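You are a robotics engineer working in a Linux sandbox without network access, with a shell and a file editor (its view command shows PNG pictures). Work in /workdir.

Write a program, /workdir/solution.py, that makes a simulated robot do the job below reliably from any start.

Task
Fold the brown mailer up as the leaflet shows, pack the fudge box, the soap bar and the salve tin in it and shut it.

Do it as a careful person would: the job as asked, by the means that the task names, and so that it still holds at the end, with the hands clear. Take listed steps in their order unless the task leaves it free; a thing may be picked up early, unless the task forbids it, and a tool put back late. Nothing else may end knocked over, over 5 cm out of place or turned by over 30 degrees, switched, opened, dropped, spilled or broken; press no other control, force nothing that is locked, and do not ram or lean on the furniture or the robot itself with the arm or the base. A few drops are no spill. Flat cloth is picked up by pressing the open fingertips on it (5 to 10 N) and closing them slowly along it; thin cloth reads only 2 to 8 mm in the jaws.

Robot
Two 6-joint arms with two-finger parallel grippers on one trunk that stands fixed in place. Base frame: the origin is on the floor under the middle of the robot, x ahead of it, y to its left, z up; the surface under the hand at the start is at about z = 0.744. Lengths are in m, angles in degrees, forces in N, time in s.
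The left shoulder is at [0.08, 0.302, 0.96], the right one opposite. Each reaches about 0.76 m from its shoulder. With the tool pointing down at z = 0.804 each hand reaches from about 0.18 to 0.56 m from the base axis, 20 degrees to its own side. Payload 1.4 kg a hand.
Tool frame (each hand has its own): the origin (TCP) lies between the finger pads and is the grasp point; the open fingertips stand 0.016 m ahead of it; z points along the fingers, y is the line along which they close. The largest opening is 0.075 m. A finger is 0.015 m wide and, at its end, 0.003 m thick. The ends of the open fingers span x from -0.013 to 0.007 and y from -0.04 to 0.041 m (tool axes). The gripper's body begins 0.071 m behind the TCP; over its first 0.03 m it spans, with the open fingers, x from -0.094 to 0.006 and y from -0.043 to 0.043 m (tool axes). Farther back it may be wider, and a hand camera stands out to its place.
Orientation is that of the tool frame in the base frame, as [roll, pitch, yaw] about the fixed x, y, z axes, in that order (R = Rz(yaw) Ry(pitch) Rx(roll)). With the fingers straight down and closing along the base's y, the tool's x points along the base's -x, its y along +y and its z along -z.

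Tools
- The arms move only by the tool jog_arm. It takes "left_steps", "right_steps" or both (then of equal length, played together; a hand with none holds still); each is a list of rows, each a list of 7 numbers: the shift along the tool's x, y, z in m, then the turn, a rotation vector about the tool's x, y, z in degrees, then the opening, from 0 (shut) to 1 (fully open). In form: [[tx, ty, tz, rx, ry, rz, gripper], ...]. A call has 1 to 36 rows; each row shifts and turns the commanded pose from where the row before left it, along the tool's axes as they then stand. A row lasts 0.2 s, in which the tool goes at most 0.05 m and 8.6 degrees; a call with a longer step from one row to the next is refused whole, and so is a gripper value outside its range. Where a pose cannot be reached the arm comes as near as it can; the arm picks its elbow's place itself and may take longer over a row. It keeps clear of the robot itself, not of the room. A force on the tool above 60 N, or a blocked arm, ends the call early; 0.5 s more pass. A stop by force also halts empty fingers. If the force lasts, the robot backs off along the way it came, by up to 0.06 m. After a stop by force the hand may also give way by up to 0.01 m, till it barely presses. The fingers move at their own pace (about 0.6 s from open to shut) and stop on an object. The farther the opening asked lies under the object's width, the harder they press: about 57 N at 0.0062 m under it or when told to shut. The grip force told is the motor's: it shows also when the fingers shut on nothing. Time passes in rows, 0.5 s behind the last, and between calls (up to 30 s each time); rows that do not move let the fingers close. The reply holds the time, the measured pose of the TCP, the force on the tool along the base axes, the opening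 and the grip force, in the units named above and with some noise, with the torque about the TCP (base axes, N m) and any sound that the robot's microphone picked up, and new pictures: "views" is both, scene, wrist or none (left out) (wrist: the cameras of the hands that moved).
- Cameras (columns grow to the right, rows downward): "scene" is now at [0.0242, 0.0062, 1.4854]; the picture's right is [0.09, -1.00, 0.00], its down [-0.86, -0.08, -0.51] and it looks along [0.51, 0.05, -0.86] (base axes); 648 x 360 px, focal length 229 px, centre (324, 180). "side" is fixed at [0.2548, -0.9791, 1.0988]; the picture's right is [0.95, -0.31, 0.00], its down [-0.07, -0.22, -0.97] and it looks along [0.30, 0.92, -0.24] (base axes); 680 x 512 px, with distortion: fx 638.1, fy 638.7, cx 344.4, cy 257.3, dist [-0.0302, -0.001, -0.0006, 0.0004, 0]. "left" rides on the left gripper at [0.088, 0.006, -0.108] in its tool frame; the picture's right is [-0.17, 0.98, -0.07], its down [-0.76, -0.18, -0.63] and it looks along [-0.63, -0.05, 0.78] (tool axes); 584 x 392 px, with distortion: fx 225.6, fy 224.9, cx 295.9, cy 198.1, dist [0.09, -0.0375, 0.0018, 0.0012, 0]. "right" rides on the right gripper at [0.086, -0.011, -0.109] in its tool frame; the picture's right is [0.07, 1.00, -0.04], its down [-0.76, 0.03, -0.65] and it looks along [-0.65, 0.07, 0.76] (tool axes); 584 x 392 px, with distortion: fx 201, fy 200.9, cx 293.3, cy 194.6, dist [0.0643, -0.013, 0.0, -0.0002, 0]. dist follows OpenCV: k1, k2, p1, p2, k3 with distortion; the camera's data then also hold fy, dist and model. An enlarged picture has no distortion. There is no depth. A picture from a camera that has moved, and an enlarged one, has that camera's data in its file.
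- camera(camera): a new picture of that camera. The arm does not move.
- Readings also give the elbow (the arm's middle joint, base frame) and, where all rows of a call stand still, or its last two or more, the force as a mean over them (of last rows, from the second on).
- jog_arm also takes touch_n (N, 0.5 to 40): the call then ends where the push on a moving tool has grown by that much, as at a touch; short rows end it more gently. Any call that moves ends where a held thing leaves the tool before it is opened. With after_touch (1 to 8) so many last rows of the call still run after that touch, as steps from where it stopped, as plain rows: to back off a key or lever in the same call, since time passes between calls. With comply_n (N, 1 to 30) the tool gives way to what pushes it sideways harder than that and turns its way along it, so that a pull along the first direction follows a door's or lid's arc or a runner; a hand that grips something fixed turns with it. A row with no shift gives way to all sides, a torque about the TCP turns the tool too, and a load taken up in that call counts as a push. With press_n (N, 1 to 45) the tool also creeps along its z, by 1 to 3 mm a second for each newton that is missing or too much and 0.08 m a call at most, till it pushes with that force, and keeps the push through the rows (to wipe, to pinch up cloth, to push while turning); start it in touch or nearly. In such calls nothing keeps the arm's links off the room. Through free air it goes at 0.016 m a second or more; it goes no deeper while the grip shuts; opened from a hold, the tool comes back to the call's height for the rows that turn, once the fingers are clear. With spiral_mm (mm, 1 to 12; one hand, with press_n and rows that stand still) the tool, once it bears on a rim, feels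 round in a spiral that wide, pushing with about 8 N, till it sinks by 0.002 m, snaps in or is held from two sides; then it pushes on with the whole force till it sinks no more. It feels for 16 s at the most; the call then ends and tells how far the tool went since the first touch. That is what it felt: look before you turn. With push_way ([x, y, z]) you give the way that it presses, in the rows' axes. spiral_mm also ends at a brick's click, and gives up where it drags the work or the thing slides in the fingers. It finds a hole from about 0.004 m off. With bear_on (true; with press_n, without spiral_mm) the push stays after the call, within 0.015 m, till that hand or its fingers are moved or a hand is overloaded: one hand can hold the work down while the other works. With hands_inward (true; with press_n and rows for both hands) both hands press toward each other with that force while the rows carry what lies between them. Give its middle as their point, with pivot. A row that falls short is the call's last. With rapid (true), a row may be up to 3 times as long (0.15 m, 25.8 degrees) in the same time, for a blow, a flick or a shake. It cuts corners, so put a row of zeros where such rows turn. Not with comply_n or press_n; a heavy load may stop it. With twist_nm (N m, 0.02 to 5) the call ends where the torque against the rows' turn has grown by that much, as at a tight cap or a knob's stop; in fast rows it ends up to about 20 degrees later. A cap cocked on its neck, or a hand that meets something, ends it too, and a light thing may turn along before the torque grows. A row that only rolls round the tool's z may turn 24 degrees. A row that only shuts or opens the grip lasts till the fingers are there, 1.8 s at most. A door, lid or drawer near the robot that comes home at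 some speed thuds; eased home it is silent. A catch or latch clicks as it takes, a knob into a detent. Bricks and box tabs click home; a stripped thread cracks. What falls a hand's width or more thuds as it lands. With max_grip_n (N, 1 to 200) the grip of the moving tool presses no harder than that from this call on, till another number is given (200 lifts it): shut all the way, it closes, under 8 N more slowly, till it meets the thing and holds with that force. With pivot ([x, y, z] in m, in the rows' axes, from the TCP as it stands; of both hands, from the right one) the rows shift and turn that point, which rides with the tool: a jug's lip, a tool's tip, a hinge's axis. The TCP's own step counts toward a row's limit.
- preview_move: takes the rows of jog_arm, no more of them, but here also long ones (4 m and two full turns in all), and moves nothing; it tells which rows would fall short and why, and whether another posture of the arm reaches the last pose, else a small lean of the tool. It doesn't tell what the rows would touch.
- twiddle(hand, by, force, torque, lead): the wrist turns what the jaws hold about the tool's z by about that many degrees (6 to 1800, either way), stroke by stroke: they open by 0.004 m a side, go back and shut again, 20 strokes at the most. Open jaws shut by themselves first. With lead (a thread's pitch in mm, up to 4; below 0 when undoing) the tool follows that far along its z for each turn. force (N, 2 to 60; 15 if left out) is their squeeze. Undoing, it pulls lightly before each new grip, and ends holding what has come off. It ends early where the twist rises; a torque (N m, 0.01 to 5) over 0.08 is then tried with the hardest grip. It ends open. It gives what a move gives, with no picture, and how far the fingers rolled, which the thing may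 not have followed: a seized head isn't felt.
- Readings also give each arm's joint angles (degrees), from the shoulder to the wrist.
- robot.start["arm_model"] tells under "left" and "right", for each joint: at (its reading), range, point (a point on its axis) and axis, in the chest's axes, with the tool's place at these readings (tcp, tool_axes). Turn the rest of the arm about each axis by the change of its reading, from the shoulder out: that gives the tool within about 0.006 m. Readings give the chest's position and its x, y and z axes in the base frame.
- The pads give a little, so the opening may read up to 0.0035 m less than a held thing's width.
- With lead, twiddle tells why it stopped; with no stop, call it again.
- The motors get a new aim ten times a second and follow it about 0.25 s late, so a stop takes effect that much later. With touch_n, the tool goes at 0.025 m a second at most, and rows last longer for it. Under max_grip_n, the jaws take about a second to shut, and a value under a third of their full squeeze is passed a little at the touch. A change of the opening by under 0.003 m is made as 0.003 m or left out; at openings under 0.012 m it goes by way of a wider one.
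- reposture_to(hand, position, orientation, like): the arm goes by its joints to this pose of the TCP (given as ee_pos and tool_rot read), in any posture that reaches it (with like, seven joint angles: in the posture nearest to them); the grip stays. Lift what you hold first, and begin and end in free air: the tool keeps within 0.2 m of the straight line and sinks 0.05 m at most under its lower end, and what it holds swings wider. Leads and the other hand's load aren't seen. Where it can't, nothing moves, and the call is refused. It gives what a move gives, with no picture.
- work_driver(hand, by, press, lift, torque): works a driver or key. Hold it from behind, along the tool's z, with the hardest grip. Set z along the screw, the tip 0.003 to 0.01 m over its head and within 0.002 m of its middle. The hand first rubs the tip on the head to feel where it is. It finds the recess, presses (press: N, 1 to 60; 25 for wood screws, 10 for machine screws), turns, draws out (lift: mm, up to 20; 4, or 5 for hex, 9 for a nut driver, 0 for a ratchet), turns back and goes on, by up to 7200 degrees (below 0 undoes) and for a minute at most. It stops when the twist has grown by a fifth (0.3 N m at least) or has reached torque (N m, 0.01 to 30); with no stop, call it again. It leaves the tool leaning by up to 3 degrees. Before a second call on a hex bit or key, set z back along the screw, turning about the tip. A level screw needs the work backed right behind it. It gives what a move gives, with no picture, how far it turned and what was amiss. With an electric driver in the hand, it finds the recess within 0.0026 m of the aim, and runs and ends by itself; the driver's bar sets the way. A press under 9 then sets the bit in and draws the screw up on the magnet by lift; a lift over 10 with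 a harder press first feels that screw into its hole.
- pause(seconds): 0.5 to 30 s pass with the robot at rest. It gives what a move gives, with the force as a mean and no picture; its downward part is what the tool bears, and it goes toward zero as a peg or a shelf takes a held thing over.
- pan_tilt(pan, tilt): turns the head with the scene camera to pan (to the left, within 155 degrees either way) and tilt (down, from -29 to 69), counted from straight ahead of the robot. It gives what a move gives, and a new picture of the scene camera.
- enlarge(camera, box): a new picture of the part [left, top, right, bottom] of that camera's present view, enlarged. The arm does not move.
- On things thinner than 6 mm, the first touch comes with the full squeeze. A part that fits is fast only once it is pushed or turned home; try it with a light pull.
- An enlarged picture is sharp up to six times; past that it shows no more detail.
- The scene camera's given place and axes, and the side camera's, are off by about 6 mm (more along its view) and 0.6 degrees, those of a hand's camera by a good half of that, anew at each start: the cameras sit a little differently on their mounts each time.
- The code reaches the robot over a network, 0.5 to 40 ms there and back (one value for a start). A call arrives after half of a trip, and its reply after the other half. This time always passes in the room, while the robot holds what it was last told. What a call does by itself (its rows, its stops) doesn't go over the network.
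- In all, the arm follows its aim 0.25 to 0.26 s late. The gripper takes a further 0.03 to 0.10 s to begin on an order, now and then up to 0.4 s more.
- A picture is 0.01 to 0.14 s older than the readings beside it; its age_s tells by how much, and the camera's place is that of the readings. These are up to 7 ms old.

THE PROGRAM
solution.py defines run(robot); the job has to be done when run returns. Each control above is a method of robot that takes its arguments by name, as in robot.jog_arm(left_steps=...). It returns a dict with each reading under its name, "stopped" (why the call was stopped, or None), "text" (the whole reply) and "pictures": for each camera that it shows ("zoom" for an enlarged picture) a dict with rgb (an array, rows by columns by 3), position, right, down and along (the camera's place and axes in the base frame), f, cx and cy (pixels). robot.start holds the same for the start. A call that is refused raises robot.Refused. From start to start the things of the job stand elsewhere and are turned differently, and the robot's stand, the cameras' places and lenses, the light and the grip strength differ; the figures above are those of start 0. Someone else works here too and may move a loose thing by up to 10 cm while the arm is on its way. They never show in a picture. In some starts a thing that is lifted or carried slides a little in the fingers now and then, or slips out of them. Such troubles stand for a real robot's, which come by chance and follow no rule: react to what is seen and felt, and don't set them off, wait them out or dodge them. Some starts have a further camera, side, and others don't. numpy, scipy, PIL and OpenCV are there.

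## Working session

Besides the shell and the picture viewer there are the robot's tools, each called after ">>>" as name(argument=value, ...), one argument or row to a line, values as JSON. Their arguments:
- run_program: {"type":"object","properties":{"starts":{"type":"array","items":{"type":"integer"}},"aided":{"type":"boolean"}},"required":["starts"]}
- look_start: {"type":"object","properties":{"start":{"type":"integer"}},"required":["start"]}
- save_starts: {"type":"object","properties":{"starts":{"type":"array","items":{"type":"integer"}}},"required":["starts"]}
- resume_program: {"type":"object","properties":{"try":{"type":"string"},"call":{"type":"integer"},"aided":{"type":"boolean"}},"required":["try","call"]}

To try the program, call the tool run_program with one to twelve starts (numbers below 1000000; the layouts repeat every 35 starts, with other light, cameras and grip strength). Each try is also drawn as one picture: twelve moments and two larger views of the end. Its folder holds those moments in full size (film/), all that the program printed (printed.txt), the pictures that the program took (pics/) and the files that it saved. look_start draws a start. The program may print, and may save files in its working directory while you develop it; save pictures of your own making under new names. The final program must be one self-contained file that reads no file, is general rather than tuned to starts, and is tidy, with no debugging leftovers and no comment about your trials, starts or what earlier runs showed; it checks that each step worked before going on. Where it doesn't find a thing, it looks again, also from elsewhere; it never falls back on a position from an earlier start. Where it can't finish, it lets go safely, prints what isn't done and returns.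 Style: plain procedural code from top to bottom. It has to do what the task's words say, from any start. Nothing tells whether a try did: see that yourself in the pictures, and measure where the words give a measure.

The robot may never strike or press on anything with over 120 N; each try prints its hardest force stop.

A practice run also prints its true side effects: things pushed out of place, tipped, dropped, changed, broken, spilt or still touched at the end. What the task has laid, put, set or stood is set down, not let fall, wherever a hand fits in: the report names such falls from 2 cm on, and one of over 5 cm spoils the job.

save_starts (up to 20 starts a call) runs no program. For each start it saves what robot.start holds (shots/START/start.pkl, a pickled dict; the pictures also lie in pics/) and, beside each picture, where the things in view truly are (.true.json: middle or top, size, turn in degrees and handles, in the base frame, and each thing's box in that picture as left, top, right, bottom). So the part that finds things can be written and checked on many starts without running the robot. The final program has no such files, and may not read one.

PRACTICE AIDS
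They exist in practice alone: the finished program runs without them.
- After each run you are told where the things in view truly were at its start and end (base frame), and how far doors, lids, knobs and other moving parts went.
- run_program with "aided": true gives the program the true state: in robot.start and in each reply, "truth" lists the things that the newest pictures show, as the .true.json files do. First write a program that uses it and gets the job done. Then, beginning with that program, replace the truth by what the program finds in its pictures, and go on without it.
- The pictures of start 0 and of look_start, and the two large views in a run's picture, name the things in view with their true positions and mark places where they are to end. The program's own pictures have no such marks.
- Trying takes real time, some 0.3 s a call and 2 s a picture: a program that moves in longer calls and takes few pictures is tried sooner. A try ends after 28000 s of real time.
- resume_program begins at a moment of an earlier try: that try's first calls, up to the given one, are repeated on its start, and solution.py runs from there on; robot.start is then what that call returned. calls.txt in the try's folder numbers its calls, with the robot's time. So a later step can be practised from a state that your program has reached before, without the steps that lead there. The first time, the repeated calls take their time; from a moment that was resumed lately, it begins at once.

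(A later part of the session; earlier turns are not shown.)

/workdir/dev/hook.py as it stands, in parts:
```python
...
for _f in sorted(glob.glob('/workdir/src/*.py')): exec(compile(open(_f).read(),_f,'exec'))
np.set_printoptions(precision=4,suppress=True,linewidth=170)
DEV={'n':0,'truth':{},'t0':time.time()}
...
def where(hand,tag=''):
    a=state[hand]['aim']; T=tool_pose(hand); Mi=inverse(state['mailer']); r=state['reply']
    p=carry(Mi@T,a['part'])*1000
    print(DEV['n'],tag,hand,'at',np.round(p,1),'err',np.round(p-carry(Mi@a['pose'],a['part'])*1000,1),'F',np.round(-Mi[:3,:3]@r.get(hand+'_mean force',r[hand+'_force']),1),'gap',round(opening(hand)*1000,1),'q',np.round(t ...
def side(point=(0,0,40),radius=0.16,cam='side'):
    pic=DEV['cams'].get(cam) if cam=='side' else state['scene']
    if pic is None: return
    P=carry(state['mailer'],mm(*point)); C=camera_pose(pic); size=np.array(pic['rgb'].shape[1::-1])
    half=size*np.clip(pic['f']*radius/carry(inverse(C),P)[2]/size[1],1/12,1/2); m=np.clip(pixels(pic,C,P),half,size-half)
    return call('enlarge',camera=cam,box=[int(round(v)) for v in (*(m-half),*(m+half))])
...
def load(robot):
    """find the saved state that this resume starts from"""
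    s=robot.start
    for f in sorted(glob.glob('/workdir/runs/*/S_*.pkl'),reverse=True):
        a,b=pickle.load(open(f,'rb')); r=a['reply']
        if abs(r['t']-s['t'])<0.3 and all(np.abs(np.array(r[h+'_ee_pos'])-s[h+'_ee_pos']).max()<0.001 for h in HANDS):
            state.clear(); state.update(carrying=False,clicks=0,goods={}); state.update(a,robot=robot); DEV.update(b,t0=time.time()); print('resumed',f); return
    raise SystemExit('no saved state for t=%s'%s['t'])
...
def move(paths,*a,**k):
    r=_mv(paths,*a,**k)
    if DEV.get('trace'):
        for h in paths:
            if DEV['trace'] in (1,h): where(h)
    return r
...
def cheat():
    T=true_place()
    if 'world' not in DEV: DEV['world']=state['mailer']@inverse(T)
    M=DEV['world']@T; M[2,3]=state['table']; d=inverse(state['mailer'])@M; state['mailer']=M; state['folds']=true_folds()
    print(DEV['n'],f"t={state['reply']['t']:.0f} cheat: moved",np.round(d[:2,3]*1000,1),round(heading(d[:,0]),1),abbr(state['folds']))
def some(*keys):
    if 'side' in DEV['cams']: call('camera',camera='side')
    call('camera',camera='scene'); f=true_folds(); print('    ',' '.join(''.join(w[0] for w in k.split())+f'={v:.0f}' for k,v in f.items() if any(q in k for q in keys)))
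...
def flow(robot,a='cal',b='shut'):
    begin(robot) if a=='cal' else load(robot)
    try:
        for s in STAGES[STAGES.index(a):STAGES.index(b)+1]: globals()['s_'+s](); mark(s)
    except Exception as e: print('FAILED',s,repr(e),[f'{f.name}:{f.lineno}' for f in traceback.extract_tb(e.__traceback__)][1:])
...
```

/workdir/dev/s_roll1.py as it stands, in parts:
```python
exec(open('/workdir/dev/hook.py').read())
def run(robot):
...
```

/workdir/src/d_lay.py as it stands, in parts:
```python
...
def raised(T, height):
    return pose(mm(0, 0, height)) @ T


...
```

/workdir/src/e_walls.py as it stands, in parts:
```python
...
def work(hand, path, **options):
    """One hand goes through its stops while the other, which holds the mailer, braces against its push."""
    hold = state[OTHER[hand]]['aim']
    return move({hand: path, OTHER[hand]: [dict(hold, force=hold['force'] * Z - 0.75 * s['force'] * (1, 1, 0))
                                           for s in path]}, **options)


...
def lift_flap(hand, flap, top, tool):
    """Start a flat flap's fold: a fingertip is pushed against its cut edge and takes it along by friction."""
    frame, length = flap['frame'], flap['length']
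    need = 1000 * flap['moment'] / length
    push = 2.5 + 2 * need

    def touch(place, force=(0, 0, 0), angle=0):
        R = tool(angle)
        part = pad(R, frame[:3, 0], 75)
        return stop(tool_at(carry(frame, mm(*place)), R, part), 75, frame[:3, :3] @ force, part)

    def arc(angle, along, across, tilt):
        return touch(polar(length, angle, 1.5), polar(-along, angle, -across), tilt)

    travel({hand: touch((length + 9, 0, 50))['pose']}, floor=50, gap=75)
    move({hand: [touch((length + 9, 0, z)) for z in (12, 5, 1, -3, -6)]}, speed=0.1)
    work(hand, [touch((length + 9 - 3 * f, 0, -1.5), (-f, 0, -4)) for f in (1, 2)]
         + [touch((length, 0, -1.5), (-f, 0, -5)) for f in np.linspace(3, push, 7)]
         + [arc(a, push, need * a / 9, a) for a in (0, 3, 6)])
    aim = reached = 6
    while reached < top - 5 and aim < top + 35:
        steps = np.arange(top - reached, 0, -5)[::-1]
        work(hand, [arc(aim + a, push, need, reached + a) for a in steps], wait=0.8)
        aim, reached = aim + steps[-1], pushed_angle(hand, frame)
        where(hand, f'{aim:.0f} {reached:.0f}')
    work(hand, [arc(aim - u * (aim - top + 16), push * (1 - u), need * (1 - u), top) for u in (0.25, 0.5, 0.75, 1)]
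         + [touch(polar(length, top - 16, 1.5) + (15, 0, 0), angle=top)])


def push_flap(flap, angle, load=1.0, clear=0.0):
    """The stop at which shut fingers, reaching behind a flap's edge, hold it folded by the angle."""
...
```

>>> resume_program(
  try="094_start28",
  call=345,
  aided=true,
)

```text
start 28: the program ran to its end; ended at 437 s after 17 calls; force stops 0; side effects: farm box lid is still touched; farm box flap is still touched; picture: runs/095_start28/film.png
truly, at the start (base frame, m): brown mailer middle [0.455, -0.214, 0.734], turned 149.0 degrees; fudge box middle [0.44, 0.283, 0.743], turned 81.0 degrees; brown mailer inside top [0.453, -0.218, 0.736], turned 149.0 degrees; soap bar middle [0.551, 0.169, 0.742], turned 69.0 degrees; salve tin middle [0.472, -0.636, 0.742], turned -151.0 degrees; brown mailer right lid wing middle [0.266, -0.311, 0.734], turned to 0.0 degrees (shut 90.0, open 0.0); brown mailer right back ear middle [0.305, -0.228, 0.734], turned to -0.0 degrees (shut 90.0, open 0.0); brown mailer back wall middle [0.408, -0.292, 0.734], turned to -0.0 degrees (shut 90.0, open 0.0); brown mailer lid middle [0.361, -0.369, 0.734], turned to -0.0 degrees (shut 90.0, open 0.0); brown mailer right outer wall middle [0.344, -0.146, 0.734], turned to -0.0 degrees (shut 90.0, open 0.0); brown mailer tuck flap middle [0.316, -0.443, 0.734], turned to -0.0 degrees (shut 90.0, open 0.0); brown mailer right wall top middle [0.313, -0.127, 0.734], turned to -0.0 degrees (shut 90.0, open 0.0); brown mailer right inner wall middle [0.283, -0.109, 0.734], turned to -0.0 degrees (shut 90.0, open 0.0); brown mailer left lid wing middle [0.455, -0.428, 0.734], turned to 0.0 degrees (shut 90.0, open 0.0); brown mailer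 left back ear middle [0.512, -0.354, 0.734], turned to 0.0 degrees (shut 90.0, open 0.0); brown mailer right front ear middle [0.399, -0.074, 0.734], turned to -0.0 degrees (shut 90.0, open 0.0)
truly, at the end (base frame, m): brown mailer middle [0.398, -0.027, 0.734], turned -30.0 degrees; fudge box middle [0.466, 0.442, 0.743], turned 81.0 degrees; brown mailer inside top [0.4, -0.024, 0.736], turned -30.0 degrees; soap bar middle [0.582, 0.405, 0.742], turned 69.0 degrees; salve tin middle [0.472, -0.636, 0.742], turned -151.0 degrees; brown mailer lid middle [0.489, 0.13, 0.734], turned to 0.0 degrees (shut 90.0, open 0.0); brown mailer tuck flap middle [0.533, 0.204, 0.734], turned to 0.0 degrees (shut 90.0, open 0.0); brown mailer back wall middle [0.444, 0.052, 0.734], turned to -0.0 degrees (shut 90.0, open 0.0); brown mailer left lid wing middle [0.394, 0.186, 0.734], turned to 0.1 degrees (shut 90.0, open 0.0); brown mailer left back ear middle [0.339, 0.112, 0.734], turned to 0.0 degrees (shut 90.0, open 0.0); brown mailer right lid wing middle [0.586, 0.074, 0.734], turned to 0.0 degrees (shut 90.0, open 0.0); brown mailer right back ear middle [0.548, -0.01, 0.734], turned to 0.0 degrees (shut 90.0, open 0.0); brown mailer left outer wall middle [0.285, 0.039, 0.734], turned to -0.0 degrees (shut 90.0, open 0.0); brown mailer left wall top middle [0.254, 0.057, 0.734], turned to -0.0 degrees (shut 90.0, open 0.0); brown mailer front wall middle [0.369, -0.076, 0.766], turned to 93.9 degrees (shut 90.0, open 0.0); brown mailer right outer wall middle [0.511, -0.093, 0.734], turned to 0.0 degrees (shut 90.0, open 0.0)
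truly, parts that move: brown mailer right lid wing turns from 90 (shut) to 0 (open) degrees: 0 at the start, 0 to 0 on the way, 0 at the end; brown mailer right back ear turns from 90 (shut) to 0 (open) degrees: -0 at the start, -0 to -0 on the way, 0 at the end; brown mailer back wall turns from 90 (shut) to 0 (open) degrees: -0 at the start, -0 to -0 on the way, -0 at the end; brown mailer lid turns from 90 (shut) to 0 (open) degrees: -0 at the start, -0 to -0 on the way, 0 at the end; brown mailer right outer wall turns from 90 (shut) to 0 (open) degrees: -0 at the start, -0 to -0 on the way, 0 at the end; brown mailer tuck flap turns from 90 (shut) to 0 (open) degrees: -0 at the start, -0 to -0 on the way, 0 at the end; brown mailer right wall top turns from 90 (shut) to 0 (open) degrees: -0 at the start, -0 to -0 on the way, -0 at the end; brown mailer right inner wall turns from 90 (shut) to 0 (open) degrees: -0 at the start, -0 to -0 on the way, 0 at the end
resumed /workdir/runs/094_start28/S_front.pkl
348 t=428 cheat: moved [-0.1  3.4] -0.3 rfe=-43 fw=94 lfe=-43
350  left at [-24.6 302.4  -1.7] err [-4.6 -3.3  2.8] F [ 1.6  2.  -3.9] gap 74.8 q [ 11.  60.  68.  52.  83. -19.]
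[ 3.2 -5.9]
353  left at [-23.9 297.9  -2.2] err [-3.9 -1.8 -2.2] F [ 5.5 -0.  -4.8] gap 75.2 q [ 11.  60.  68.  52.  83. -19.]
[ 3.  -6.2]
355  left at [-22.7 297.1  -2.1] err [-2.7  0.4 -2.1] F [-1.5 -5.5 -4.7] gap 75.2 q [ 11.  60.  68.  52.  83. -18.]
[ 3.2 -5.9]
357  left at [-23.4 295.2  -2.3] err [-3.4 -1.5 -2.3] F [ 1.2 -6.4 -6. ] gap 75.2 q [ 11.  59.  69.  51.  83. -18.]
[ 3.3 -6.1]
359  left at [-23.  293.1  -2.4] err [-3.  -3.6 -2.4] F [ 1.3 -6.8 -4.6] gap 75.2 q [ 12.  59.  69.  51.  83. -18.]
[ 3.3 -6.4]
361  left at [-22.4 291.7  -2.2] err [-2.4 -5.  -2.2] F [ -0.4 -11.7  -4.2] gap 75.2 q [ 12.  59.  69.  51.  83. -18.]
[ 3.6 -6.5]
```

```bash
cd /workdir && python3 - <<'EOF'
p='src/e_walls.py'; s=open(p).read()
s=s.replace("touch((length + 9, 0, 50))","touch((length + 16, 0, 50))").replace("touch((length + 9, 0, z))","touch((length + 16, 0, z))").replace("length + 9 - 3 * f","length + 16 - 6 * f")
open(p,'w').write(s)
p='dev/hook.py'; s=open(p).read()
s=s.replace("np.set_printoptions(precision=4,suppress=True,linewidth=170)","np.set_printoptions(precision=4,suppress=True,linewidth=170,legacy='1.25')")
open(p,'w').write(s)
EOF
cat > solution.py <<'EOF'
exec(open('/workdir/dev/hook.py').read())
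def run(robot): flow(robot)
EOF
```

```text
(no output)
```

>>> run_program(
  starts=[5,28],
  aided=true,
)

```text
start 5: the program ran to its end; ended at 302 s after 196 calls; force stops 0; side effects: none; picture: runs/096_start5/film.png
truly, at the start (base frame, m): brown mailer middle [0.406, -0.059, 0.741], turned 144.0 degrees; fudge box middle [0.447, 0.377, 0.75], turned 34.0 degrees; brown mailer inside top [0.404, -0.062, 0.743], turned 144.0 degrees; soap bar middle [0.28, 0.287, 0.75], turned 15.0 degrees; salve tin middle [0.315, -0.46, 0.749], turned 4.0 degrees; brown mailer right front ear middle [0.36, 0.085, 0.741], turned to -0.0 degrees (shut 90.0, open 0.0); brown mailer right wall top middle [0.271, 0.038, 0.741], turned to 0.0 degrees (shut 90.0, open 0.0); brown mailer right inner wall middle [0.242, 0.059, 0.741], turned to 0.0 degrees (shut 90.0, open 0.0); brown mailer right outer wall middle [0.3, 0.017, 0.741], turned to -0.0 degrees (shut 90.0, open 0.0); brown mailer back wall middle [0.353, -0.133, 0.741], turned to -0.0 degrees (shut 90.0, open 0.0); brown mailer right back ear middle [0.255, -0.061, 0.741], turned to 0.0 degrees (shut 90.0, open 0.0); brown mailer lid middle [0.3, -0.206, 0.741], turned to -0.0 degrees (shut 90.0, open 0.0); brown mailer right lid wing middle [0.21, -0.142, 0.741], turned to 0.0 degrees (shut 90.0, open 0.0); brown mailer front wall middle [0.459, 0.015, 0.741], turned to 0.0 degrees (shut 90.0, open 0.0); brown mailer left back ear middle [0.452, -0.203, 0.741], turned to 0.0 degrees (shut 90.0, open 0.0); brown mailer tuck flap middle [0.25, -0.276, 0.741], turned to -0.0 degrees (shut 90.0, open 0.0)
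truly, at the end (base frame, m): brown mailer middle [0.39, -0.018, 0.742], turned -29.0 degrees; fudge box middle [0.466, 0.44, 0.75], turned 35.0 degrees; brown mailer inside top [0.392, -0.014, 0.743], turned -29.0 degrees; soap bar middle [0.31, 0.441, 0.75], turned 42.0 degrees; salve tin middle [0.315, -0.46, 0.749], turned 4.0 degrees; brown mailer tuck flap middle [0.517, 0.211, 0.781], turned to 7.0 degrees (shut 90.0, open 0.0); brown mailer left lid wing middle [0.38, 0.194, 0.756], turned to 0.1 degrees (shut 90.0, open 0.0); brown mailer right front ear middle [0.453, -0.139, 0.774], turned to -42.8 degrees (shut 90.0, open 0.0); brown mailer lid middle [0.477, 0.139, 0.756], turned to 14.6 degrees (shut 90.0, open 0.0); leaflet middle [0.596, -0.443, 0.873], turned -115.0 degrees; brown mailer front wall middle [0.362, -0.068, 0.774], turned to 93.6 degrees (shut 90.0, open 0.0); brown mailer left back ear middle [0.327, 0.12, 0.741], turned to 0.1 degrees (shut 90.0, open 0.0); brown mailer right wall top middle [0.535, -0.099, 0.742], turned to -0.3 degrees (shut 90.0, open 0.0); brown mailer right outer wall middle [0.504, -0.081, 0.742], turned to 0.0 degrees (shut 90.0, open 0.0); brown mailer right inner wall middle [0.566, -0.116, 0.742], turned to 0.3 degrees (shut 90.0, open 0.0); brown mailer back wall middle [0.434, 0.062, 0.741], turned to 0.3 degrees (shut 90.0, open 0.0)
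truly, parts that move: brown mailer right front ear turns from 90 (shut) to 0 (open) degrees: -0 at the start, -77.8 to -0 on the way, -42.8 at the end; brown mailer right wall top turns from 90 (shut) to 0 (open) degrees: 0 at the start, -0.3 to 0 on the way, -0.3 at the end; brown mailer right inner wall turns from 90 (shut) to 0 (open) degrees: 0 at the start, 0 to 0.4 on the way, 0.3 at the end; brown mailer right outer wall turns from 90 (shut) to 0 (open) degrees: -0 at the start, -0.4 to 0.1 on the way, 0 at the end; brown mailer back wall turns from 90 (shut) to 0 (open) degrees: -0 at the start, -0 to 0.3 on the way, 0.3 at the end; brown mailer right back ear turns from 90 (shut) to 0 (open) degrees: 0 at the start, 0 to 0.1 on the way, 0.1 at the end; brown mailer lid turns from 90 (shut) to 0 (open) degrees: -0 at the start, -0 to 14.6 on the way, 14.6 at the end; brown mailer right lid wing turns from 90 (shut) to 0 (open) degrees: 0 at the start, 0 to 0 on the way, 0 at the end
, 0.7)
58 t=94 see soap bar ('soap bar', array([270., 287.]), 16, array([72., 46.]), 0.5)
61 t=99 pick soap bar ('left', 49.1)
64 t=104 set True [298. 438.]
67 t=106 see soap bar ('soap bar', array([298., 432.]), 42, array([71., 46.]), 0.4)
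SAVED clear at call 68 t=107 real=123
70 blank [395. -62.] 144.3 | 70 t=107 push ('right', array([432.,  38.]), 176.6)
[ 2.  1. -1.] [-2.  0. -1.] [-0.  1. -0.] [-2.  1. -0.] [-2.  1. -0.]
80 blank [433.  46.] 169.7 | 80 t=121 push ('right', array([386., 103.]), -172.6)
[ 4. -3. -4.] [ 3. -4. -4.] [-2. 18. -5.]
88 blank [398.  91.] -177.3 | 88 t=133 push ('left', array([354., 139.]), -138.3)
[-0. -0. -2.] [ 0.  1. -2.] [-2. -0. -2.] [-3.  1. -1.] [-0. -1. -1.]
98 blank [342. 145.] -142.0 | 98 t=148 push ('left', array([398.,  15.]), -107.5)
[ 2.  1. -1.] [ 4. -7. -1.] [ 4. -8. -1.] [ 3. -6. -1.] [ 2. -3. -0.]
108 blank [411.  37.] -114.4 | 108 t=161 push ('left', array([334.,  21.]), -73.4)
[-4. -0. -3.] [-6. -1. -2.] [-1. -1. -1.] [ 0. -1.  0.] [ 3. -1.  0.]
118 blank [317.  12.] -76.8 | 118 t=174 push ('right', array([385.,  -4.]), -45.2)
[-2.  3. -1.] [3. 2. 0.] [4. 1. 0.] [-0.  1.  0.]
127 blank [390.  16.] -50.2 | 127 t=186 push ('left', array([382., -26.]), -30.6)
[-3. -1.  0.] [-4.  1.  0.] [-2.  0.  0.]
135 blank [378. -29.] -32.8 | 135 t=197 push ('left', array([378., -22.]), -28.5)
[-4. -2. -2.]
141 blank [378. -22.] -29.2 | flat 143 t=206 cheat: moved [0. 0.] 0.0 
SAVED laid at call 146 t=208 real=276
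152 40 39 right at [  28.9 -106.6   40.2] err [-1.1  2.9 -1.6] F [ 0.8  9.9 -1.5] gap 75.0 q [ 18.  24. 127.   8.  69.  51.]
     fw=15
158 164.25924758567285 right at [ 31.  -12.   14.7] err [ 1.  -0.1 -5.5] F [ -0.4   4.  -20.5] gap 0.0 q [ 28.  43. 100.  26.  82.  58.]
     rfe=-78 bw=0 rbe=0 l=-0 fw=161 lbe=0 t=0 lfe=-78
front 165 t=246 cheat: moved [-0.1  0.2] 0.3 rfe=-43 fw=94 lfe=-43
SAVED front at call 168 t=247 real=346
174 40 23 left at [-20.7 290.1  23.8] err [ -0.7   6.1 -13.9] F [ -0.9 -11.9   0.4] gap 75.0 q [  1.  57.  66.  60.  59. -26.]
175 57 126 left at [-37.9 216.1  32.9] err [-17.9 -55.7 -16.3] F [-2.5 -0.9  0.7] gap 74.4 q [  6.  57.  69.  66.  52. -23.]
     bw=-0 l=0 t=5
     bw=0 l=0 t=5
187 -178.43717033169244 left at [-27.5  13.1   0.2] err [-27.5   3.4 -20.8] F [  0.3  -3.3 -16.8] gap 0.0 q [38. 50. 86. 38. 76. 11.]
     rfe=-43 bw=0 rbe=0 l=14 fw=94 lbe=0 t=5 lfe=-43
back 194 t=302 cheat: moved [0.1 0.1] -0.2 rfe=-43 l=15 fw=94 t=7 lfe=-43
FAILED back AssertionError() ['s_back:108']

start 28: the program ran to its end; ended at 310 s after 204 calls; force stops 0; side effects: none; picture: runs/096_start28/film.png
truly, at the start (base frame, m): brown mailer middle [0.455, -0.214, 0.734], turned 149.0 degrees; fudge box middle [0.44, 0.283, 0.743], turned 81.0 degrees; brown mailer inside top [0.453, -0.218, 0.736], turned 149.0 degrees; soap bar middle [0.551, 0.169, 0.742], turned 69.0 degrees; salve tin middle [0.472, -0.636, 0.742], turned -151.0 degrees; brown mailer right lid wing middle [0.266, -0.311, 0.734], turned to 0.0 degrees (shut 90.0, open 0.0); brown mailer right back ear middle [0.305, -0.228, 0.734], turned to -0.0 degrees (shut 90.0, open 0.0); brown mailer back wall middle [0.408, -0.292, 0.734], turned to -0.0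 degrees (shut 90.0, open 0.0); brown mailer lid middle [0.361, -0.369, 0.734], turned to -0.0 degrees (shut 90.0, open 0.0); brown mailer right outer wall middle [0.344, -0.146, 0.734], turned to -0.0 degrees (shut 90.0, open 0.0); brown mailer tuck flap middle [0.316, -0.443, 0.734], turned to -0.0 degrees (shut 90.0, open 0.0); brown mailer right wall top middle [0.313, -0.127, 0.734], turned to -0.0 degrees (shut 90.0, open 0.0); brown mailer right inner wall middle [0.283, -0.109, 0.734], turned to -0.0 degrees (shut 90.0, open 0.0); brown mailer left lid wing middle [0.455, -0.428, 0.734], turned to 0.0 degrees (shut 90.0, open 0.0); brown mailer left back ear middle [0.512, -0.354, 0.734], turned to 0.0 degrees (shut 90.0, open 0.0); brown mailer right front ear middle [0.399, -0.074, 0.734], turned to -0.0 degrees (shut 90.0, open 0.0)
truly, at the end (base frame, m): brown mailer middle [0.377, -0.048, 0.734], turned -19.0 degrees; fudge box middle [0.466, 0.44, 0.743], turned 81.0 degrees; brown mailer inside top [0.379, -0.044, 0.736], turned -19.0 degrees; soap bar middle [0.583, 0.404, 0.742], turned 69.0 degrees; salve tin middle [0.472, -0.636, 0.742], turned -151.0 degrees; brown mailer right front ear middle [0.461, -0.156, 0.766], turned to -43.1 degrees (shut 90.0, open 0.0); brown mailer tuck flap middle [0.427, 0.096, 0.917], turned to 15.3 degrees (shut 90.0, open 0.0); brown mailer front wall middle [0.359, -0.102, 0.766], turned to 93.4 degrees (shut 90.0, open 0.0); brown mailer left lid wing middle [0.313, 0.105, 0.837], turned to 0.1 degrees (shut 90.0, open 0.0); brown mailer lid middle [0.418, 0.069, 0.837], turned to 13.9 degrees (shut 90.0, open 0.0); brown mailer right outer wall middle [0.501, -0.091, 0.734], turned to 0.0 degrees (shut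 90.0, open 0.0); brown mailer right wall top middle [0.535, -0.102, 0.734], turned to -0.2 degrees (shut 90.0, open 0.0); brown mailer right inner wall middle [0.569, -0.114, 0.734], turned to 0.2 degrees (shut 90.0, open 0.0); brown mailer left back ear middle [0.288, 0.066, 0.758], turned to 0.0 degrees (shut 90.0, open 0.0); brown mailer right lid wing middle [0.523, 0.033, 0.837], turned to 0.0 degrees (shut 90.0, open 0.0); brown mailer back wall middle [0.403, 0.027, 0.76], turned to 51.2 degrees (shut 90.0, open 0.0)
truly, parts that move: brown mailer right lid wing turns from 90 (shut) to 0 (open) degrees: 0 at the start, 0 to 0 on the way, 0 at the end; brown mailer right back ear turns from 90 (shut) to 0 (open) degrees: -0 at the start, -0 to 0.4 on the way, 0.4 at the end; brown mailer back wall turns from 90 (shut) to 0 (open) degrees: -0 at the start, -0 to 99.8 on the way, 51.2 at the end; brown mailer lid turns from 90 (shut) to 0 (open) degrees: -0 at the start, -0 to 30.1 on the way, 13.9 at the end; brown mailer right outer wall turns from 90 (shut) to 0 (open) degrees: -0 at the start, -0 to 0.1 on the way, 0 at the end; brown mailer tuck flap turns from 90 (shut) to 0 (open) degrees: -0 at the start, -0 to 35.5 on the way, 15.3 at the end; brown mailer right wall top turns from 90 (shut) to 0 (open) degrees: -0 at the start, -0.2 to -0 on the way, -0.2 at the end; brown mailer right inner wall turns from 90 (shut) to 0 (open) degrees: -0 at the start, -0 to 0.2 on the way, 0.2 at the end
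), 4.4)
SAVED clear at call 69 t=110 real=128
71 blank [ 444. -215.] 148.1 | 71 t=110 push ('right', array([465., -32.]), 132.0)
[-4.  4. -2.] [-3.  4. -1.] [-2.  0. -1.] [-3. -1. -1.] [-3. -3. -1.]
81 blank [468. -31.] 131.7 | 81 t=122 push ('right', array([466.,  68.]), 98.8)
[-4. -1. -1.] [-2. -1. -0.] [-8.  3. -1.] [-3. -1. -0.] [-2. -4. -0.]
91 blank [452.  69.] 100.2 | 91 t=135 push ('left', array([496.,  24.]), 75.1)
[-7.  1. -1.] [-5.  0. -1.] [ 1. -2.  0.]
99 blank [505.  32.] 78.1 | 99 t=148 push ('right', array([423.,  15.]), 39.4)
[-2.  2. -1.] [-1.  2. -1.] [-5.  1. -1.] [-4.  0. -1.] [-5.  0. -1.]
109 blank [414.  36.] 46.5 | 109 t=161 push ('left', array([430., -30.]), 23.8)
[-10.   3.  -0.] [-6.  2.  0.] [-5.  3.  1.]
117 blank [437. -36.] 27.1 | 117 t=172 push ('right', array([388.,   3.]), 3.9)
[-8.  4. -1.] [-6. -0. -1.] [-4. -0. -1.]
125 blank [399.  12.] 9.5 | 125 t=182 push ('left', array([388., -23.]), -9.9)
[-0.  6. -1.] [ 3.  6. -1.] [ 3.  6. -1.]
133 blank [380. -32.] -10.4 | 133 t=194 push ('left', array([391., -26.]), -28.9)
[-3.  2. -0.] [-6.  0.  0.] [-5.  1.  0.]
141 blank [409. -35.] -25.8 | 141 t=205 push ('right', array([381., -20.]), -29.5)
[-5.  0. -2.] [-5.  0. -2.]
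148 blank [382. -19.] -29.0 | flat 150 t=214 cheat: moved [ 0. -0.] 0.0 
SAVED laid at call 153 t=216 real=277
159 40 31 right at [  28.9 -113.2   33.7] err [-1.1 -3.8 -8.2] F [ 0.3 10.3  0.1] gap 75.2 q [ 18.  24. 128.   6.  70.  51.]
160 49 37 right at [  28.9 -109.3   39.7] err [-1.1 -7.  -9.8] F [ 0.1 10.  -1. ] gap 75.2 q [ 19.  23. 127.   8.  71.  51.]
     fw=14
166 163.94271333642104 right at [28.6 -9.8 15.7] err [-1.4  2.2 -4.5] F [  0.4   3.8 -20.2] gap 0.0 q [ 29.  42. 101.  25.  81.  58.]
     rbe=0 bw=0 l=-0 t=0 lbe=0 rfe=-78 fw=161 lfe=-78
front 173 t=255 cheat: moved [-0.3 -1. ] 0.1 rfe=-43 fw=94 lfe=-43
SAVED front at call 176 t=256 real=346
182 40 24 left at [-19.4 289.4  24.4] err [  0.6   5.3 -13.3] F [ -2.2 -12.3  -0.1] gap 75.2 q [  1.  56.  71.  56.  59. -25.]
183 56 36 left at [-19.5 283.7  34.8] err [  0.5  11.1 -13.9] F [ -0.5 -11.4  -2.7] gap 75.2 q [  2.  53.  73.  56.  60. -24.]
     bw=-0 l=0 t=15
     bw=-0 l=30 t=21
195 -173.8131992801923 left at [-25.7  22.3  -2.5] err [-25.7  12.6 -23.5] F [  0.6  -5.4 -16.6] gap 0.0 q [38. 50. 89. 35. 79. 12.]
     rbe=0 bw=100 l=18 t=21 lbe=0 rfe=-43 fw=93 lfe=-43
back 202 t=310 cheat: moved [  2.3 -33.4] 9.7 bw=51 l=14 t=15 rfe=-43 fw=93 lfe=-43
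FAILED back AssertionError() ['s_back:108']
```

```bash
cd /workdir && ls runs/096_start28/pics | head -5; ls runs/096_start5/pics | head -5; grep -h "cheat" runs/058_start8/printed.txt; cat > solution.py <<'EOF'
exec(open('/workdir/dev/hook.py').read())
def scoop_flap(hand, flap, top):
    cheat()
    low = np.degrees((flap['depth'] + 1.5) / flap['length'])
    beside = push_flap(flap, low, 0, 14)
    move({hand: [dict(beside, pose=raised(beside['pose'], 35)), beside, push_flap(flap, low, 0)]})
    A=np.arange(top, low, -6)[::-1]
    for i in range(0,12,2):
        work(hand, [push_flap(flap, a, min(1, a / 30)) for a in A[i:i+2]],views='wrist'); where(hand,A[i+1]); some('k wall','lid','tuck'); side((0,180,60),0.2)
    raise SystemExit
def run(robot): flow(robot,'back')
EOF
```

```text
000_left.json
000_left.png
000_right.json
000_right.png
000_scene.json
000_left.json
000_left.png
000_right.json
000_right.png
000_scene.json
90 t=142 cheat: moved [0. 0.] 0.0 lfe=-43 fw=94 rfe=-43
116 t=198 cheat: moved [-0.3  0.4] 0.2 lfe=-43 fw=90 lbe=-37 l=-1 bw=93 t=15 rfe=-43 rbe=-37
124 t=212 cheat: moved [ 1.2 -0.9] 0.1 lfe=-43 fw=90 lbe=-37 bw=90 t=15 rfe=-43 rbe=-37
147 t=248 cheat: moved [-32.8  -6.9] 16.4 lfe=-43 fw=90 lbe=-3 l=-3 bw=84 lw=-1 t=15 rfe=-43 rbe=-37
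```

>>> resume_program(
  try="096_start28",
  call=176,
  aided=true,
)

```text
start 28: the program ran to its end; ended at 291 s after 39 calls; force stops 0; side effects: farm box flap is still touched; farm box right inner is still touched; picture: runs/097_start28/film.png
truly, at the start (base frame, m): brown mailer middle [0.455, -0.214, 0.734], turned 149.0 degrees; fudge box middle [0.44, 0.283, 0.743], turned 81.0 degrees; brown mailer inside top [0.453, -0.218, 0.736], turned 149.0 degrees; soap bar middle [0.551, 0.169, 0.742], turned 69.0 degrees; salve tin middle [0.472, -0.636, 0.742], turned -151.0 degrees; brown mailer right lid wing middle [0.266, -0.311, 0.734], turned to 0.0 degrees (shut 90.0, open 0.0); brown mailer right back ear middle [0.305, -0.228, 0.734], turned to -0.0 degrees (shut 90.0, open 0.0); brown mailer back wall middle [0.408, -0.292, 0.734], turned to -0.0 degrees (shut 90.0, open 0.0); brown mailer lid middle [0.361, -0.369, 0.734], turned to -0.0 degrees (shut 90.0, open 0.0); brown mailer right outer wall middle [0.344, -0.146, 0.734], turned to -0.0 degrees (shut 90.0, open 0.0); brown mailer tuck flap middle [0.316, -0.443, 0.734], turned to -0.0 degrees (shut 90.0, open 0.0); brown mailer right wall top middle [0.313, -0.127, 0.734], turned to -0.0 degrees (shut 90.0, open 0.0); brown mailer right inner wall middle [0.283, -0.109, 0.734], turned to -0.0 degrees (shut 90.0, open 0.0); brown mailer left lid wing middle [0.455, -0.428, 0.734], turned to 0.0 degrees (shut 90.0, open 0.0); brown mailer left back ear middle [0.512, -0.354, 0.734], turned to 0.0 degrees (shut 90.0, open 0.0); brown mailer right front ear middle [0.399, -0.074, 0.734], turned to -0.0 degrees (shut 90.0, open 0.0)
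truly, at the end (base frame, m): brown mailer middle [0.391, -0.018, 0.734], turned -28.0 degrees; fudge box middle [0.466, 0.44, 0.743], turned 81.0 degrees; brown mailer inside top [0.393, -0.014, 0.736], turned -28.0 degrees; soap bar middle [0.583, 0.404, 0.742], turned 69.0 degrees; salve tin middle [0.472, -0.636, 0.742], turned -151.0 degrees; brown mailer right inner wall middle [0.57, -0.112, 0.734], turned to 0.4 degrees (shut 90.0, open 0.0); brown mailer tuck flap middle [0.447, 0.089, 0.918], turned to 22.3 degrees (shut 90.0, open 0.0); brown mailer right wall top middle [0.539, -0.096, 0.734], turned to 0.2 degrees (shut 90.0, open 0.0); brown mailer right outer wall middle [0.507, -0.079, 0.734], turned to -0.8 degrees (shut 90.0, open 0.0); brown mailer right front ear middle [0.457, -0.137, 0.767], turned to -43.1 degrees (shut 90.0, open 0.0); brown mailer lid middle [0.446, 0.087, 0.833], turned to 40.5 degrees (shut 90.0, open 0.0); brown mailer right back ear middle [0.537, -0.002, 0.755], turned to 0.8 degrees (shut 90.0, open 0.0); brown mailer left lid wing middle [0.348, 0.139, 0.833], turned to 0.1 degrees (shut 90.0, open 0.0); brown mailer right lid wing middle [0.544, 0.035, 0.834], turned to 0.0 degrees (shut 90.0, open 0.0); brown mailer back wall middle [0.43, 0.056, 0.755], turned to 40.1 degrees (shut 90.0, open 0.0); brown mailer front wall middle [0.364, -0.068, 0.767], turned to 93.9 degrees (shut 90.0, open 0.0)
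truly, parts that move: brown mailer right lid wing turns from 90 (shut) to 0 (open) degrees: 0 at the start, 0 to 0 on the way, 0 at the end; brown mailer right back ear turns from 90 (shut) to 0 (open) degrees: -0 at the start, -0 to 0.8 on the way, 0.8 at the end; brown mailer back wall turns from 90 (shut) to 0 (open) degrees: -0 at the start, -0 to 40.1 on the way, 40.1 at the end; brown mailer lid turns from 90 (shut) to 0 (open) degrees: -0 at the start, -0 to 40.5 on the way, 40.5 at the end; brown mailer right outer wall turns from 90 (shut) to 0 (open) degrees: -0 at the start, -0.8 to 2.1 on the way, -0.8 at the end; brown mailer tuck flap turns from 90 (shut) to 0 (open) degrees: -0 at the start, -0 to 35.1 on the way, 22.3 at the end; brown mailer right wall top turns from 90 (shut) to 0 (open) degrees: -0 at the start, -0.2 to 0.2 on the way, 0.2 at the end; brown mailer right inner wall turns from 90 (shut) to 0 (open) degrees: -0 at the start, -0 to 0.4 on the way, 0.4 at the end
resumed /workdir/runs/096_start28/S_front.pkl
182 40 25 left at [-19.  289.4  24.8] err [  1.    5.4 -12.9] F [ -2.4 -12.6   0.4] gap 75.2 q [  1.  55.  71.  56.  60. -25.]
183 55 36 left at [-19.1 284.4  34.5] err [  0.9  11.6 -14. ] F [ -1.2 -11.4  -2.4] gap 75.2 q [  2.  53.  73.  55.  60. -24.]
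     bw=-0 l=0 t=15
190 t=283 cheat: moved [-0.4  2. ] 0.1 t=15 rfe=-43 fw=94 lfe=-43
192 14.0 left at [-21.5 293.7  55.5] err [-2.5  5.7 -2. ] F [-1.  -2.6  1.5] gap 0.0 q [ -4.  45.  95.  24.  56. -20.]
     bw=4 l=4 t=17
196 26.0 left at [-21.  278.  103.6] err [-2.   6.6 -0.8] F [-2.1 -5.5  0.3] gap 0.0 q [ -3.  34. 101.  22.  55. -15.]
     bw=10 l=10 t=22
200 38.0 left at [-18.9 253.8 146.6] err [ 0.2  8.5 -0. ] F [-3.5 -5.8  1.5] gap 0.0 q [ -0.  25. 108.  17.  56.  -9.]
     bw=16 l=16 t=25
204 50.0 left at [-17.2 215.  185.3] err [2.  4.  2.7] F [ 0.  -3.4  2.7] gap 0.0 q [  5.  18. 109.  19.  57.  -3.]
     bw=20 l=28 t=25
208 62.0 left at [-15.9 172.1 211.4] err [3.3 2.2 0.8] F [-2.8 -3.4 -0.2] gap 0.0 q [ 11.  13. 110.  21.  61.   3.]
     bw=26 l=38 t=24
212 74.0 left at [-13.6 117.7 213.7] err [ 5.7 -0.3  5.3] F [-2.2 -1.1 -1.2] gap 0.0 q [ 19.   5. 115.  19.  65.   9.]
     bw=40 l=40 t=22
```

```bash
cd /workdir && cat dev/dry.py dev/d1.py dev/d10.py; python3 - <<'EOF'
import json,glob,numpy as np
for s in range(35):
    L=None
    for f in glob.glob(f'/workdir/shots/{s}/pics/*.true.json'):
        d=json.load(open(f)); d=d if isinstance(d,list) else d['things']
        for t in d:
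            if t['name']=='leaflet': L=t
    if L: print(s,L['centre'][:2],L['yaw'],end='; ')
print(L)
EOF
```

```text
# offline checker: runs the program's moves without a robot; logs leeway and clearances
import glob
for _f in sorted(glob.glob('/workdir/src/*.py')): exec(compile(open(_f).read(),_f,'exec'))
from scipy.spatial import cKDTree
np.set_printoptions(precision=3,suppress=True,linewidth=170)
LOG=[]
def _box(x,y,z,d=8):
    g=[np.linspace(a,b,max(2,int((b-a)/d)+1)) for a,b in (x,y,z)]; P=np.stack(np.meshgrid(*g),-1).reshape(-1,3)
    return P[np.any([(P[:,i]==g[i][0])|(P[:,i]==g[i][-1]) for i in range(3)],0)]
_F=[]
for h in (0,3,6,10,14,18,23,28,34,40,47,54,62,67,73):
    lo=np.interp(h,(0,40,62,73),(-9.5,-47,-95,-100)); t=np.interp(h,(0,28,73),(2.3,6.5,27))
    for x in np.linspace(lo,4,max(3,int((4-lo)/5))):
        for y in (0,t/2,t): _F.append((x,y,16-h))
_F=np.array(_F)
_B=np.r_[_box((-94,6),(-48,48),(-87,-57)),_box((-76,-12),(-32,32),(-200,-87),12),_box((76,112),(-22,22),(-135,-92)),_box((6,80),(-8,8),(-125,-110))]
def cloud(gap): return np.r_[_F+(0,gap/2,0),(_F+(0,gap/2,0))*(1,-1,1),_B]/1000
def arm_cloud(hand,aim):
    fr=links(hand,true_angles(hand,aim['pose'])); return np.array([a[:3,3]*(1-u)+b[:3,3]*u for a,b in ((fr[2],fr[3]),(fr[3],fr[4]),(fr[4],fr[4]@pose(mm(55,0,0)))) for u in np.linspace(0,1,8)])
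def panel_clear(P,place,folds,skip=()):
    out={}
    for n,T in panel_poses(place,folds).items():
        if n is None or n in skip: continue
        p=carry(inverse(T),P); c=PANELS[n]['outline']; o=unit(np.cross(np.roll(c,-1,0)-c,Z))
        d=np.maximum((p@o.T-(c*o).sum(1)).max(1),0); out[n]=np.hypot(d,np.maximum(np.abs(p[:,2]-0.0015)-0.0015,0)).min()*1000
    return out
_nr=next_row
def next_row(hand,aim):
    r=_nr(hand,aim); LOG.append((hand,aim,state[hand]['order'],state[OTHER[hand]]['aim'],state['mailer'],dict(state['folds']),state.get('tag'))); return r
def call(name,**kw):
    r={'stopped':None,'text':'','t':0}
    for h in HANDS:
        q=true_angles(h,state[h]['aim']['pose']); T=links(h,q-sag(h,q))[-1]
        r.update({h+'_ee_pos':T[:3,3],h+'_tool_rot':Rotation.from_matrix(T[:3,:3]).as_euler('xyz',True),h+'_opening':state[h]['aim']['gap']/1000})
    state['reply']=r; return r
def fresh(x,y,yaw,folds={}):
    state.clear(); LOG.clear(); state.update(carrying=False,clicks=0,table=0.744,mailer=pose((x,y,0.744),turn(Z,yaw)),folds=dict(folds))
    for h in HANDS:
        T=tool_at((0.36,0.3*SIDE[h],0.894),axes((0.2,-0.3*SIDE[h],-1),x=-X))
        state[h]={'base':np.eye(4),'zeros':np.zeros(6),'mount':np.eye(4),'lead':np.zeros(6),'order':T,'aim':stop(T,75)}
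    call('')
def worst():
    return min((min(leeway(h,a['pose']),leeway(h,o)),h,t,tuple(np.round(true_angles(h,o)).astype(int).tolist())) for h,a,o,_,_,_,t in LOG)
def report(skip={}):
    tags=[]
    for e in LOG:
        if (e[6],e[0]) not in tags: tags.append((e[6],e[0]))
    for t,h in tags:
        E=[e for e in LOG if (e[6],e[0])==(t,h)]; hh=[];tb=[];pc={}
        lw=min((min(leeway(h,e[1]['pose']),leeway(h,e[2])),np.round(true_angles(h,e[2])).astype(int).tolist()) for e in E)
        for _,a,o,b,M,fo,_ in E:
            c=cloud(a['gap']); P=carry(a['pose'],c); Q=carry(b['pose'],cloud(b['gap'])); tq=cKDTree(Q); A=arm_cloud(h,a)
            hh.append(1000*min(tq.query(P)[0].min(),tq.query(A)[0].min()-0.04,cKDTree(arm_cloud(OTHER[h],b)).query(A)[0].min()-0.08)); tb.append(1000*(P[c[:,2]<-0.03,2].min()-0.744))
            for n,v in panel_clear(P[c[:,2]<0.005],M,{**fo,**a.get('folds',{})},skip.get(t,())).items(): pc[n]=min(v,pc.get(n,999))
            for n,v in panel_clear(A,M,{**fo,**a.get('folds',{})}).items(): pc['ARM '+n]=min(v-40,pc.get('ARM '+n,999))
            tb.append(1000*(A[:,2].min()-0.744)-40)
        print(t,h,len(E),'leeway %.0f'%lw[0],lw[1],'hands %.0f table %.0f'%(min(hh),min(tb)),{n:round(v) for n,v in pc.items() if v<12})
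def some(*a): pass
def where(*a): pass
def eye(*a): pass
def side(*a): pass
def look(*a): pass
def look2(*a): pass
exec(open('/workdir/dev/dry.py').read())
def tagged(n):
    f=globals()[n]
    def g(*a,**k):
        old=state.get('tag'); state['tag']=state.get('stage','')+n; r=f(*a,**k); state['tag']=old; return r
    globals()[n]=g
for n in ('press_on','lift_flap','scoop_flap','crush_wall','let_go'): tagged(n)
if __name__=='__main__':
  for x,y,yaw in ((0.38,-0.02,-28),):
    fresh(x,y,yaw); stand_by(*HANDS); LOG.clear(); state['stage']='F'; fold_front_wall(); state['folds']['front wall']=92; state['stage']='B'; fold_back_wall(); print(x,y,yaw); report()
exec(open('/workdir/dev/dry.py').read())
fresh(0.38,-0.02,-28); F=state['folds']
def tag(t): state['tag']=t
def require(*a): pass
tag('fw'); fold_front_wall(); F['front wall']=90; tag('bw'); fold_back_wall(); F['back wall']=90
tag('shift'); shift_mailer('right',pose((0.40,0,0.744),turn(Z,-90))); stand_by(*HANDS)
for h in HANDS:
    tag('ear'+h); hold_front(OTHER[h]); fold_ear(h,'front',142); fold_ear(h,'back',152); tag('side'+h); raise_side(h); roll_side(h); latch_side(h); tag('wing'); F['lid']=0; fold_wing(h); release(OTHER[h])
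im=np.full((500,900,3),255,np.uint8); P=lambda p:np.c_[450-p[:,1]*500,500-p[:,0]*500].astype(int)
for lim,col in ((0.30,(220,220,220)),(0.15,(255,200,150)),(0.032,(0,0,255))):
  for h,a,*_ in LOG[::2]:
    p=np.r_[carry(a['pose'],cloud(a['gap'])[::3]),arm_cloud(h,a)]; p=P(p[p[:,2]<0.744+lim]); p=p[(p>=0).all(1)&(p<(900,500)).all(1)]; im[p[:,1],p[:,0]]=col
for x in range(0,10): cv2.line(im,(0,500-50*x),(900,500-50*x),(0,160,0)); cv2.putText(im,str(x/10),(0,500-50*x),0,0.4,0)
for y in range(-8,9): cv2.line(im,(450-50*y,0),(450-50*y,500),(0,160,0)); cv2.putText(im,str(y/10),(450-50*y,12),0,0.4,0)
cv2.circle(im,tuple(P(np.array([[0.408,0.033]]))[0].tolist()),132,(0,0,0))
cv2.imwrite('/workdir/pics/m.png',im)
None
```

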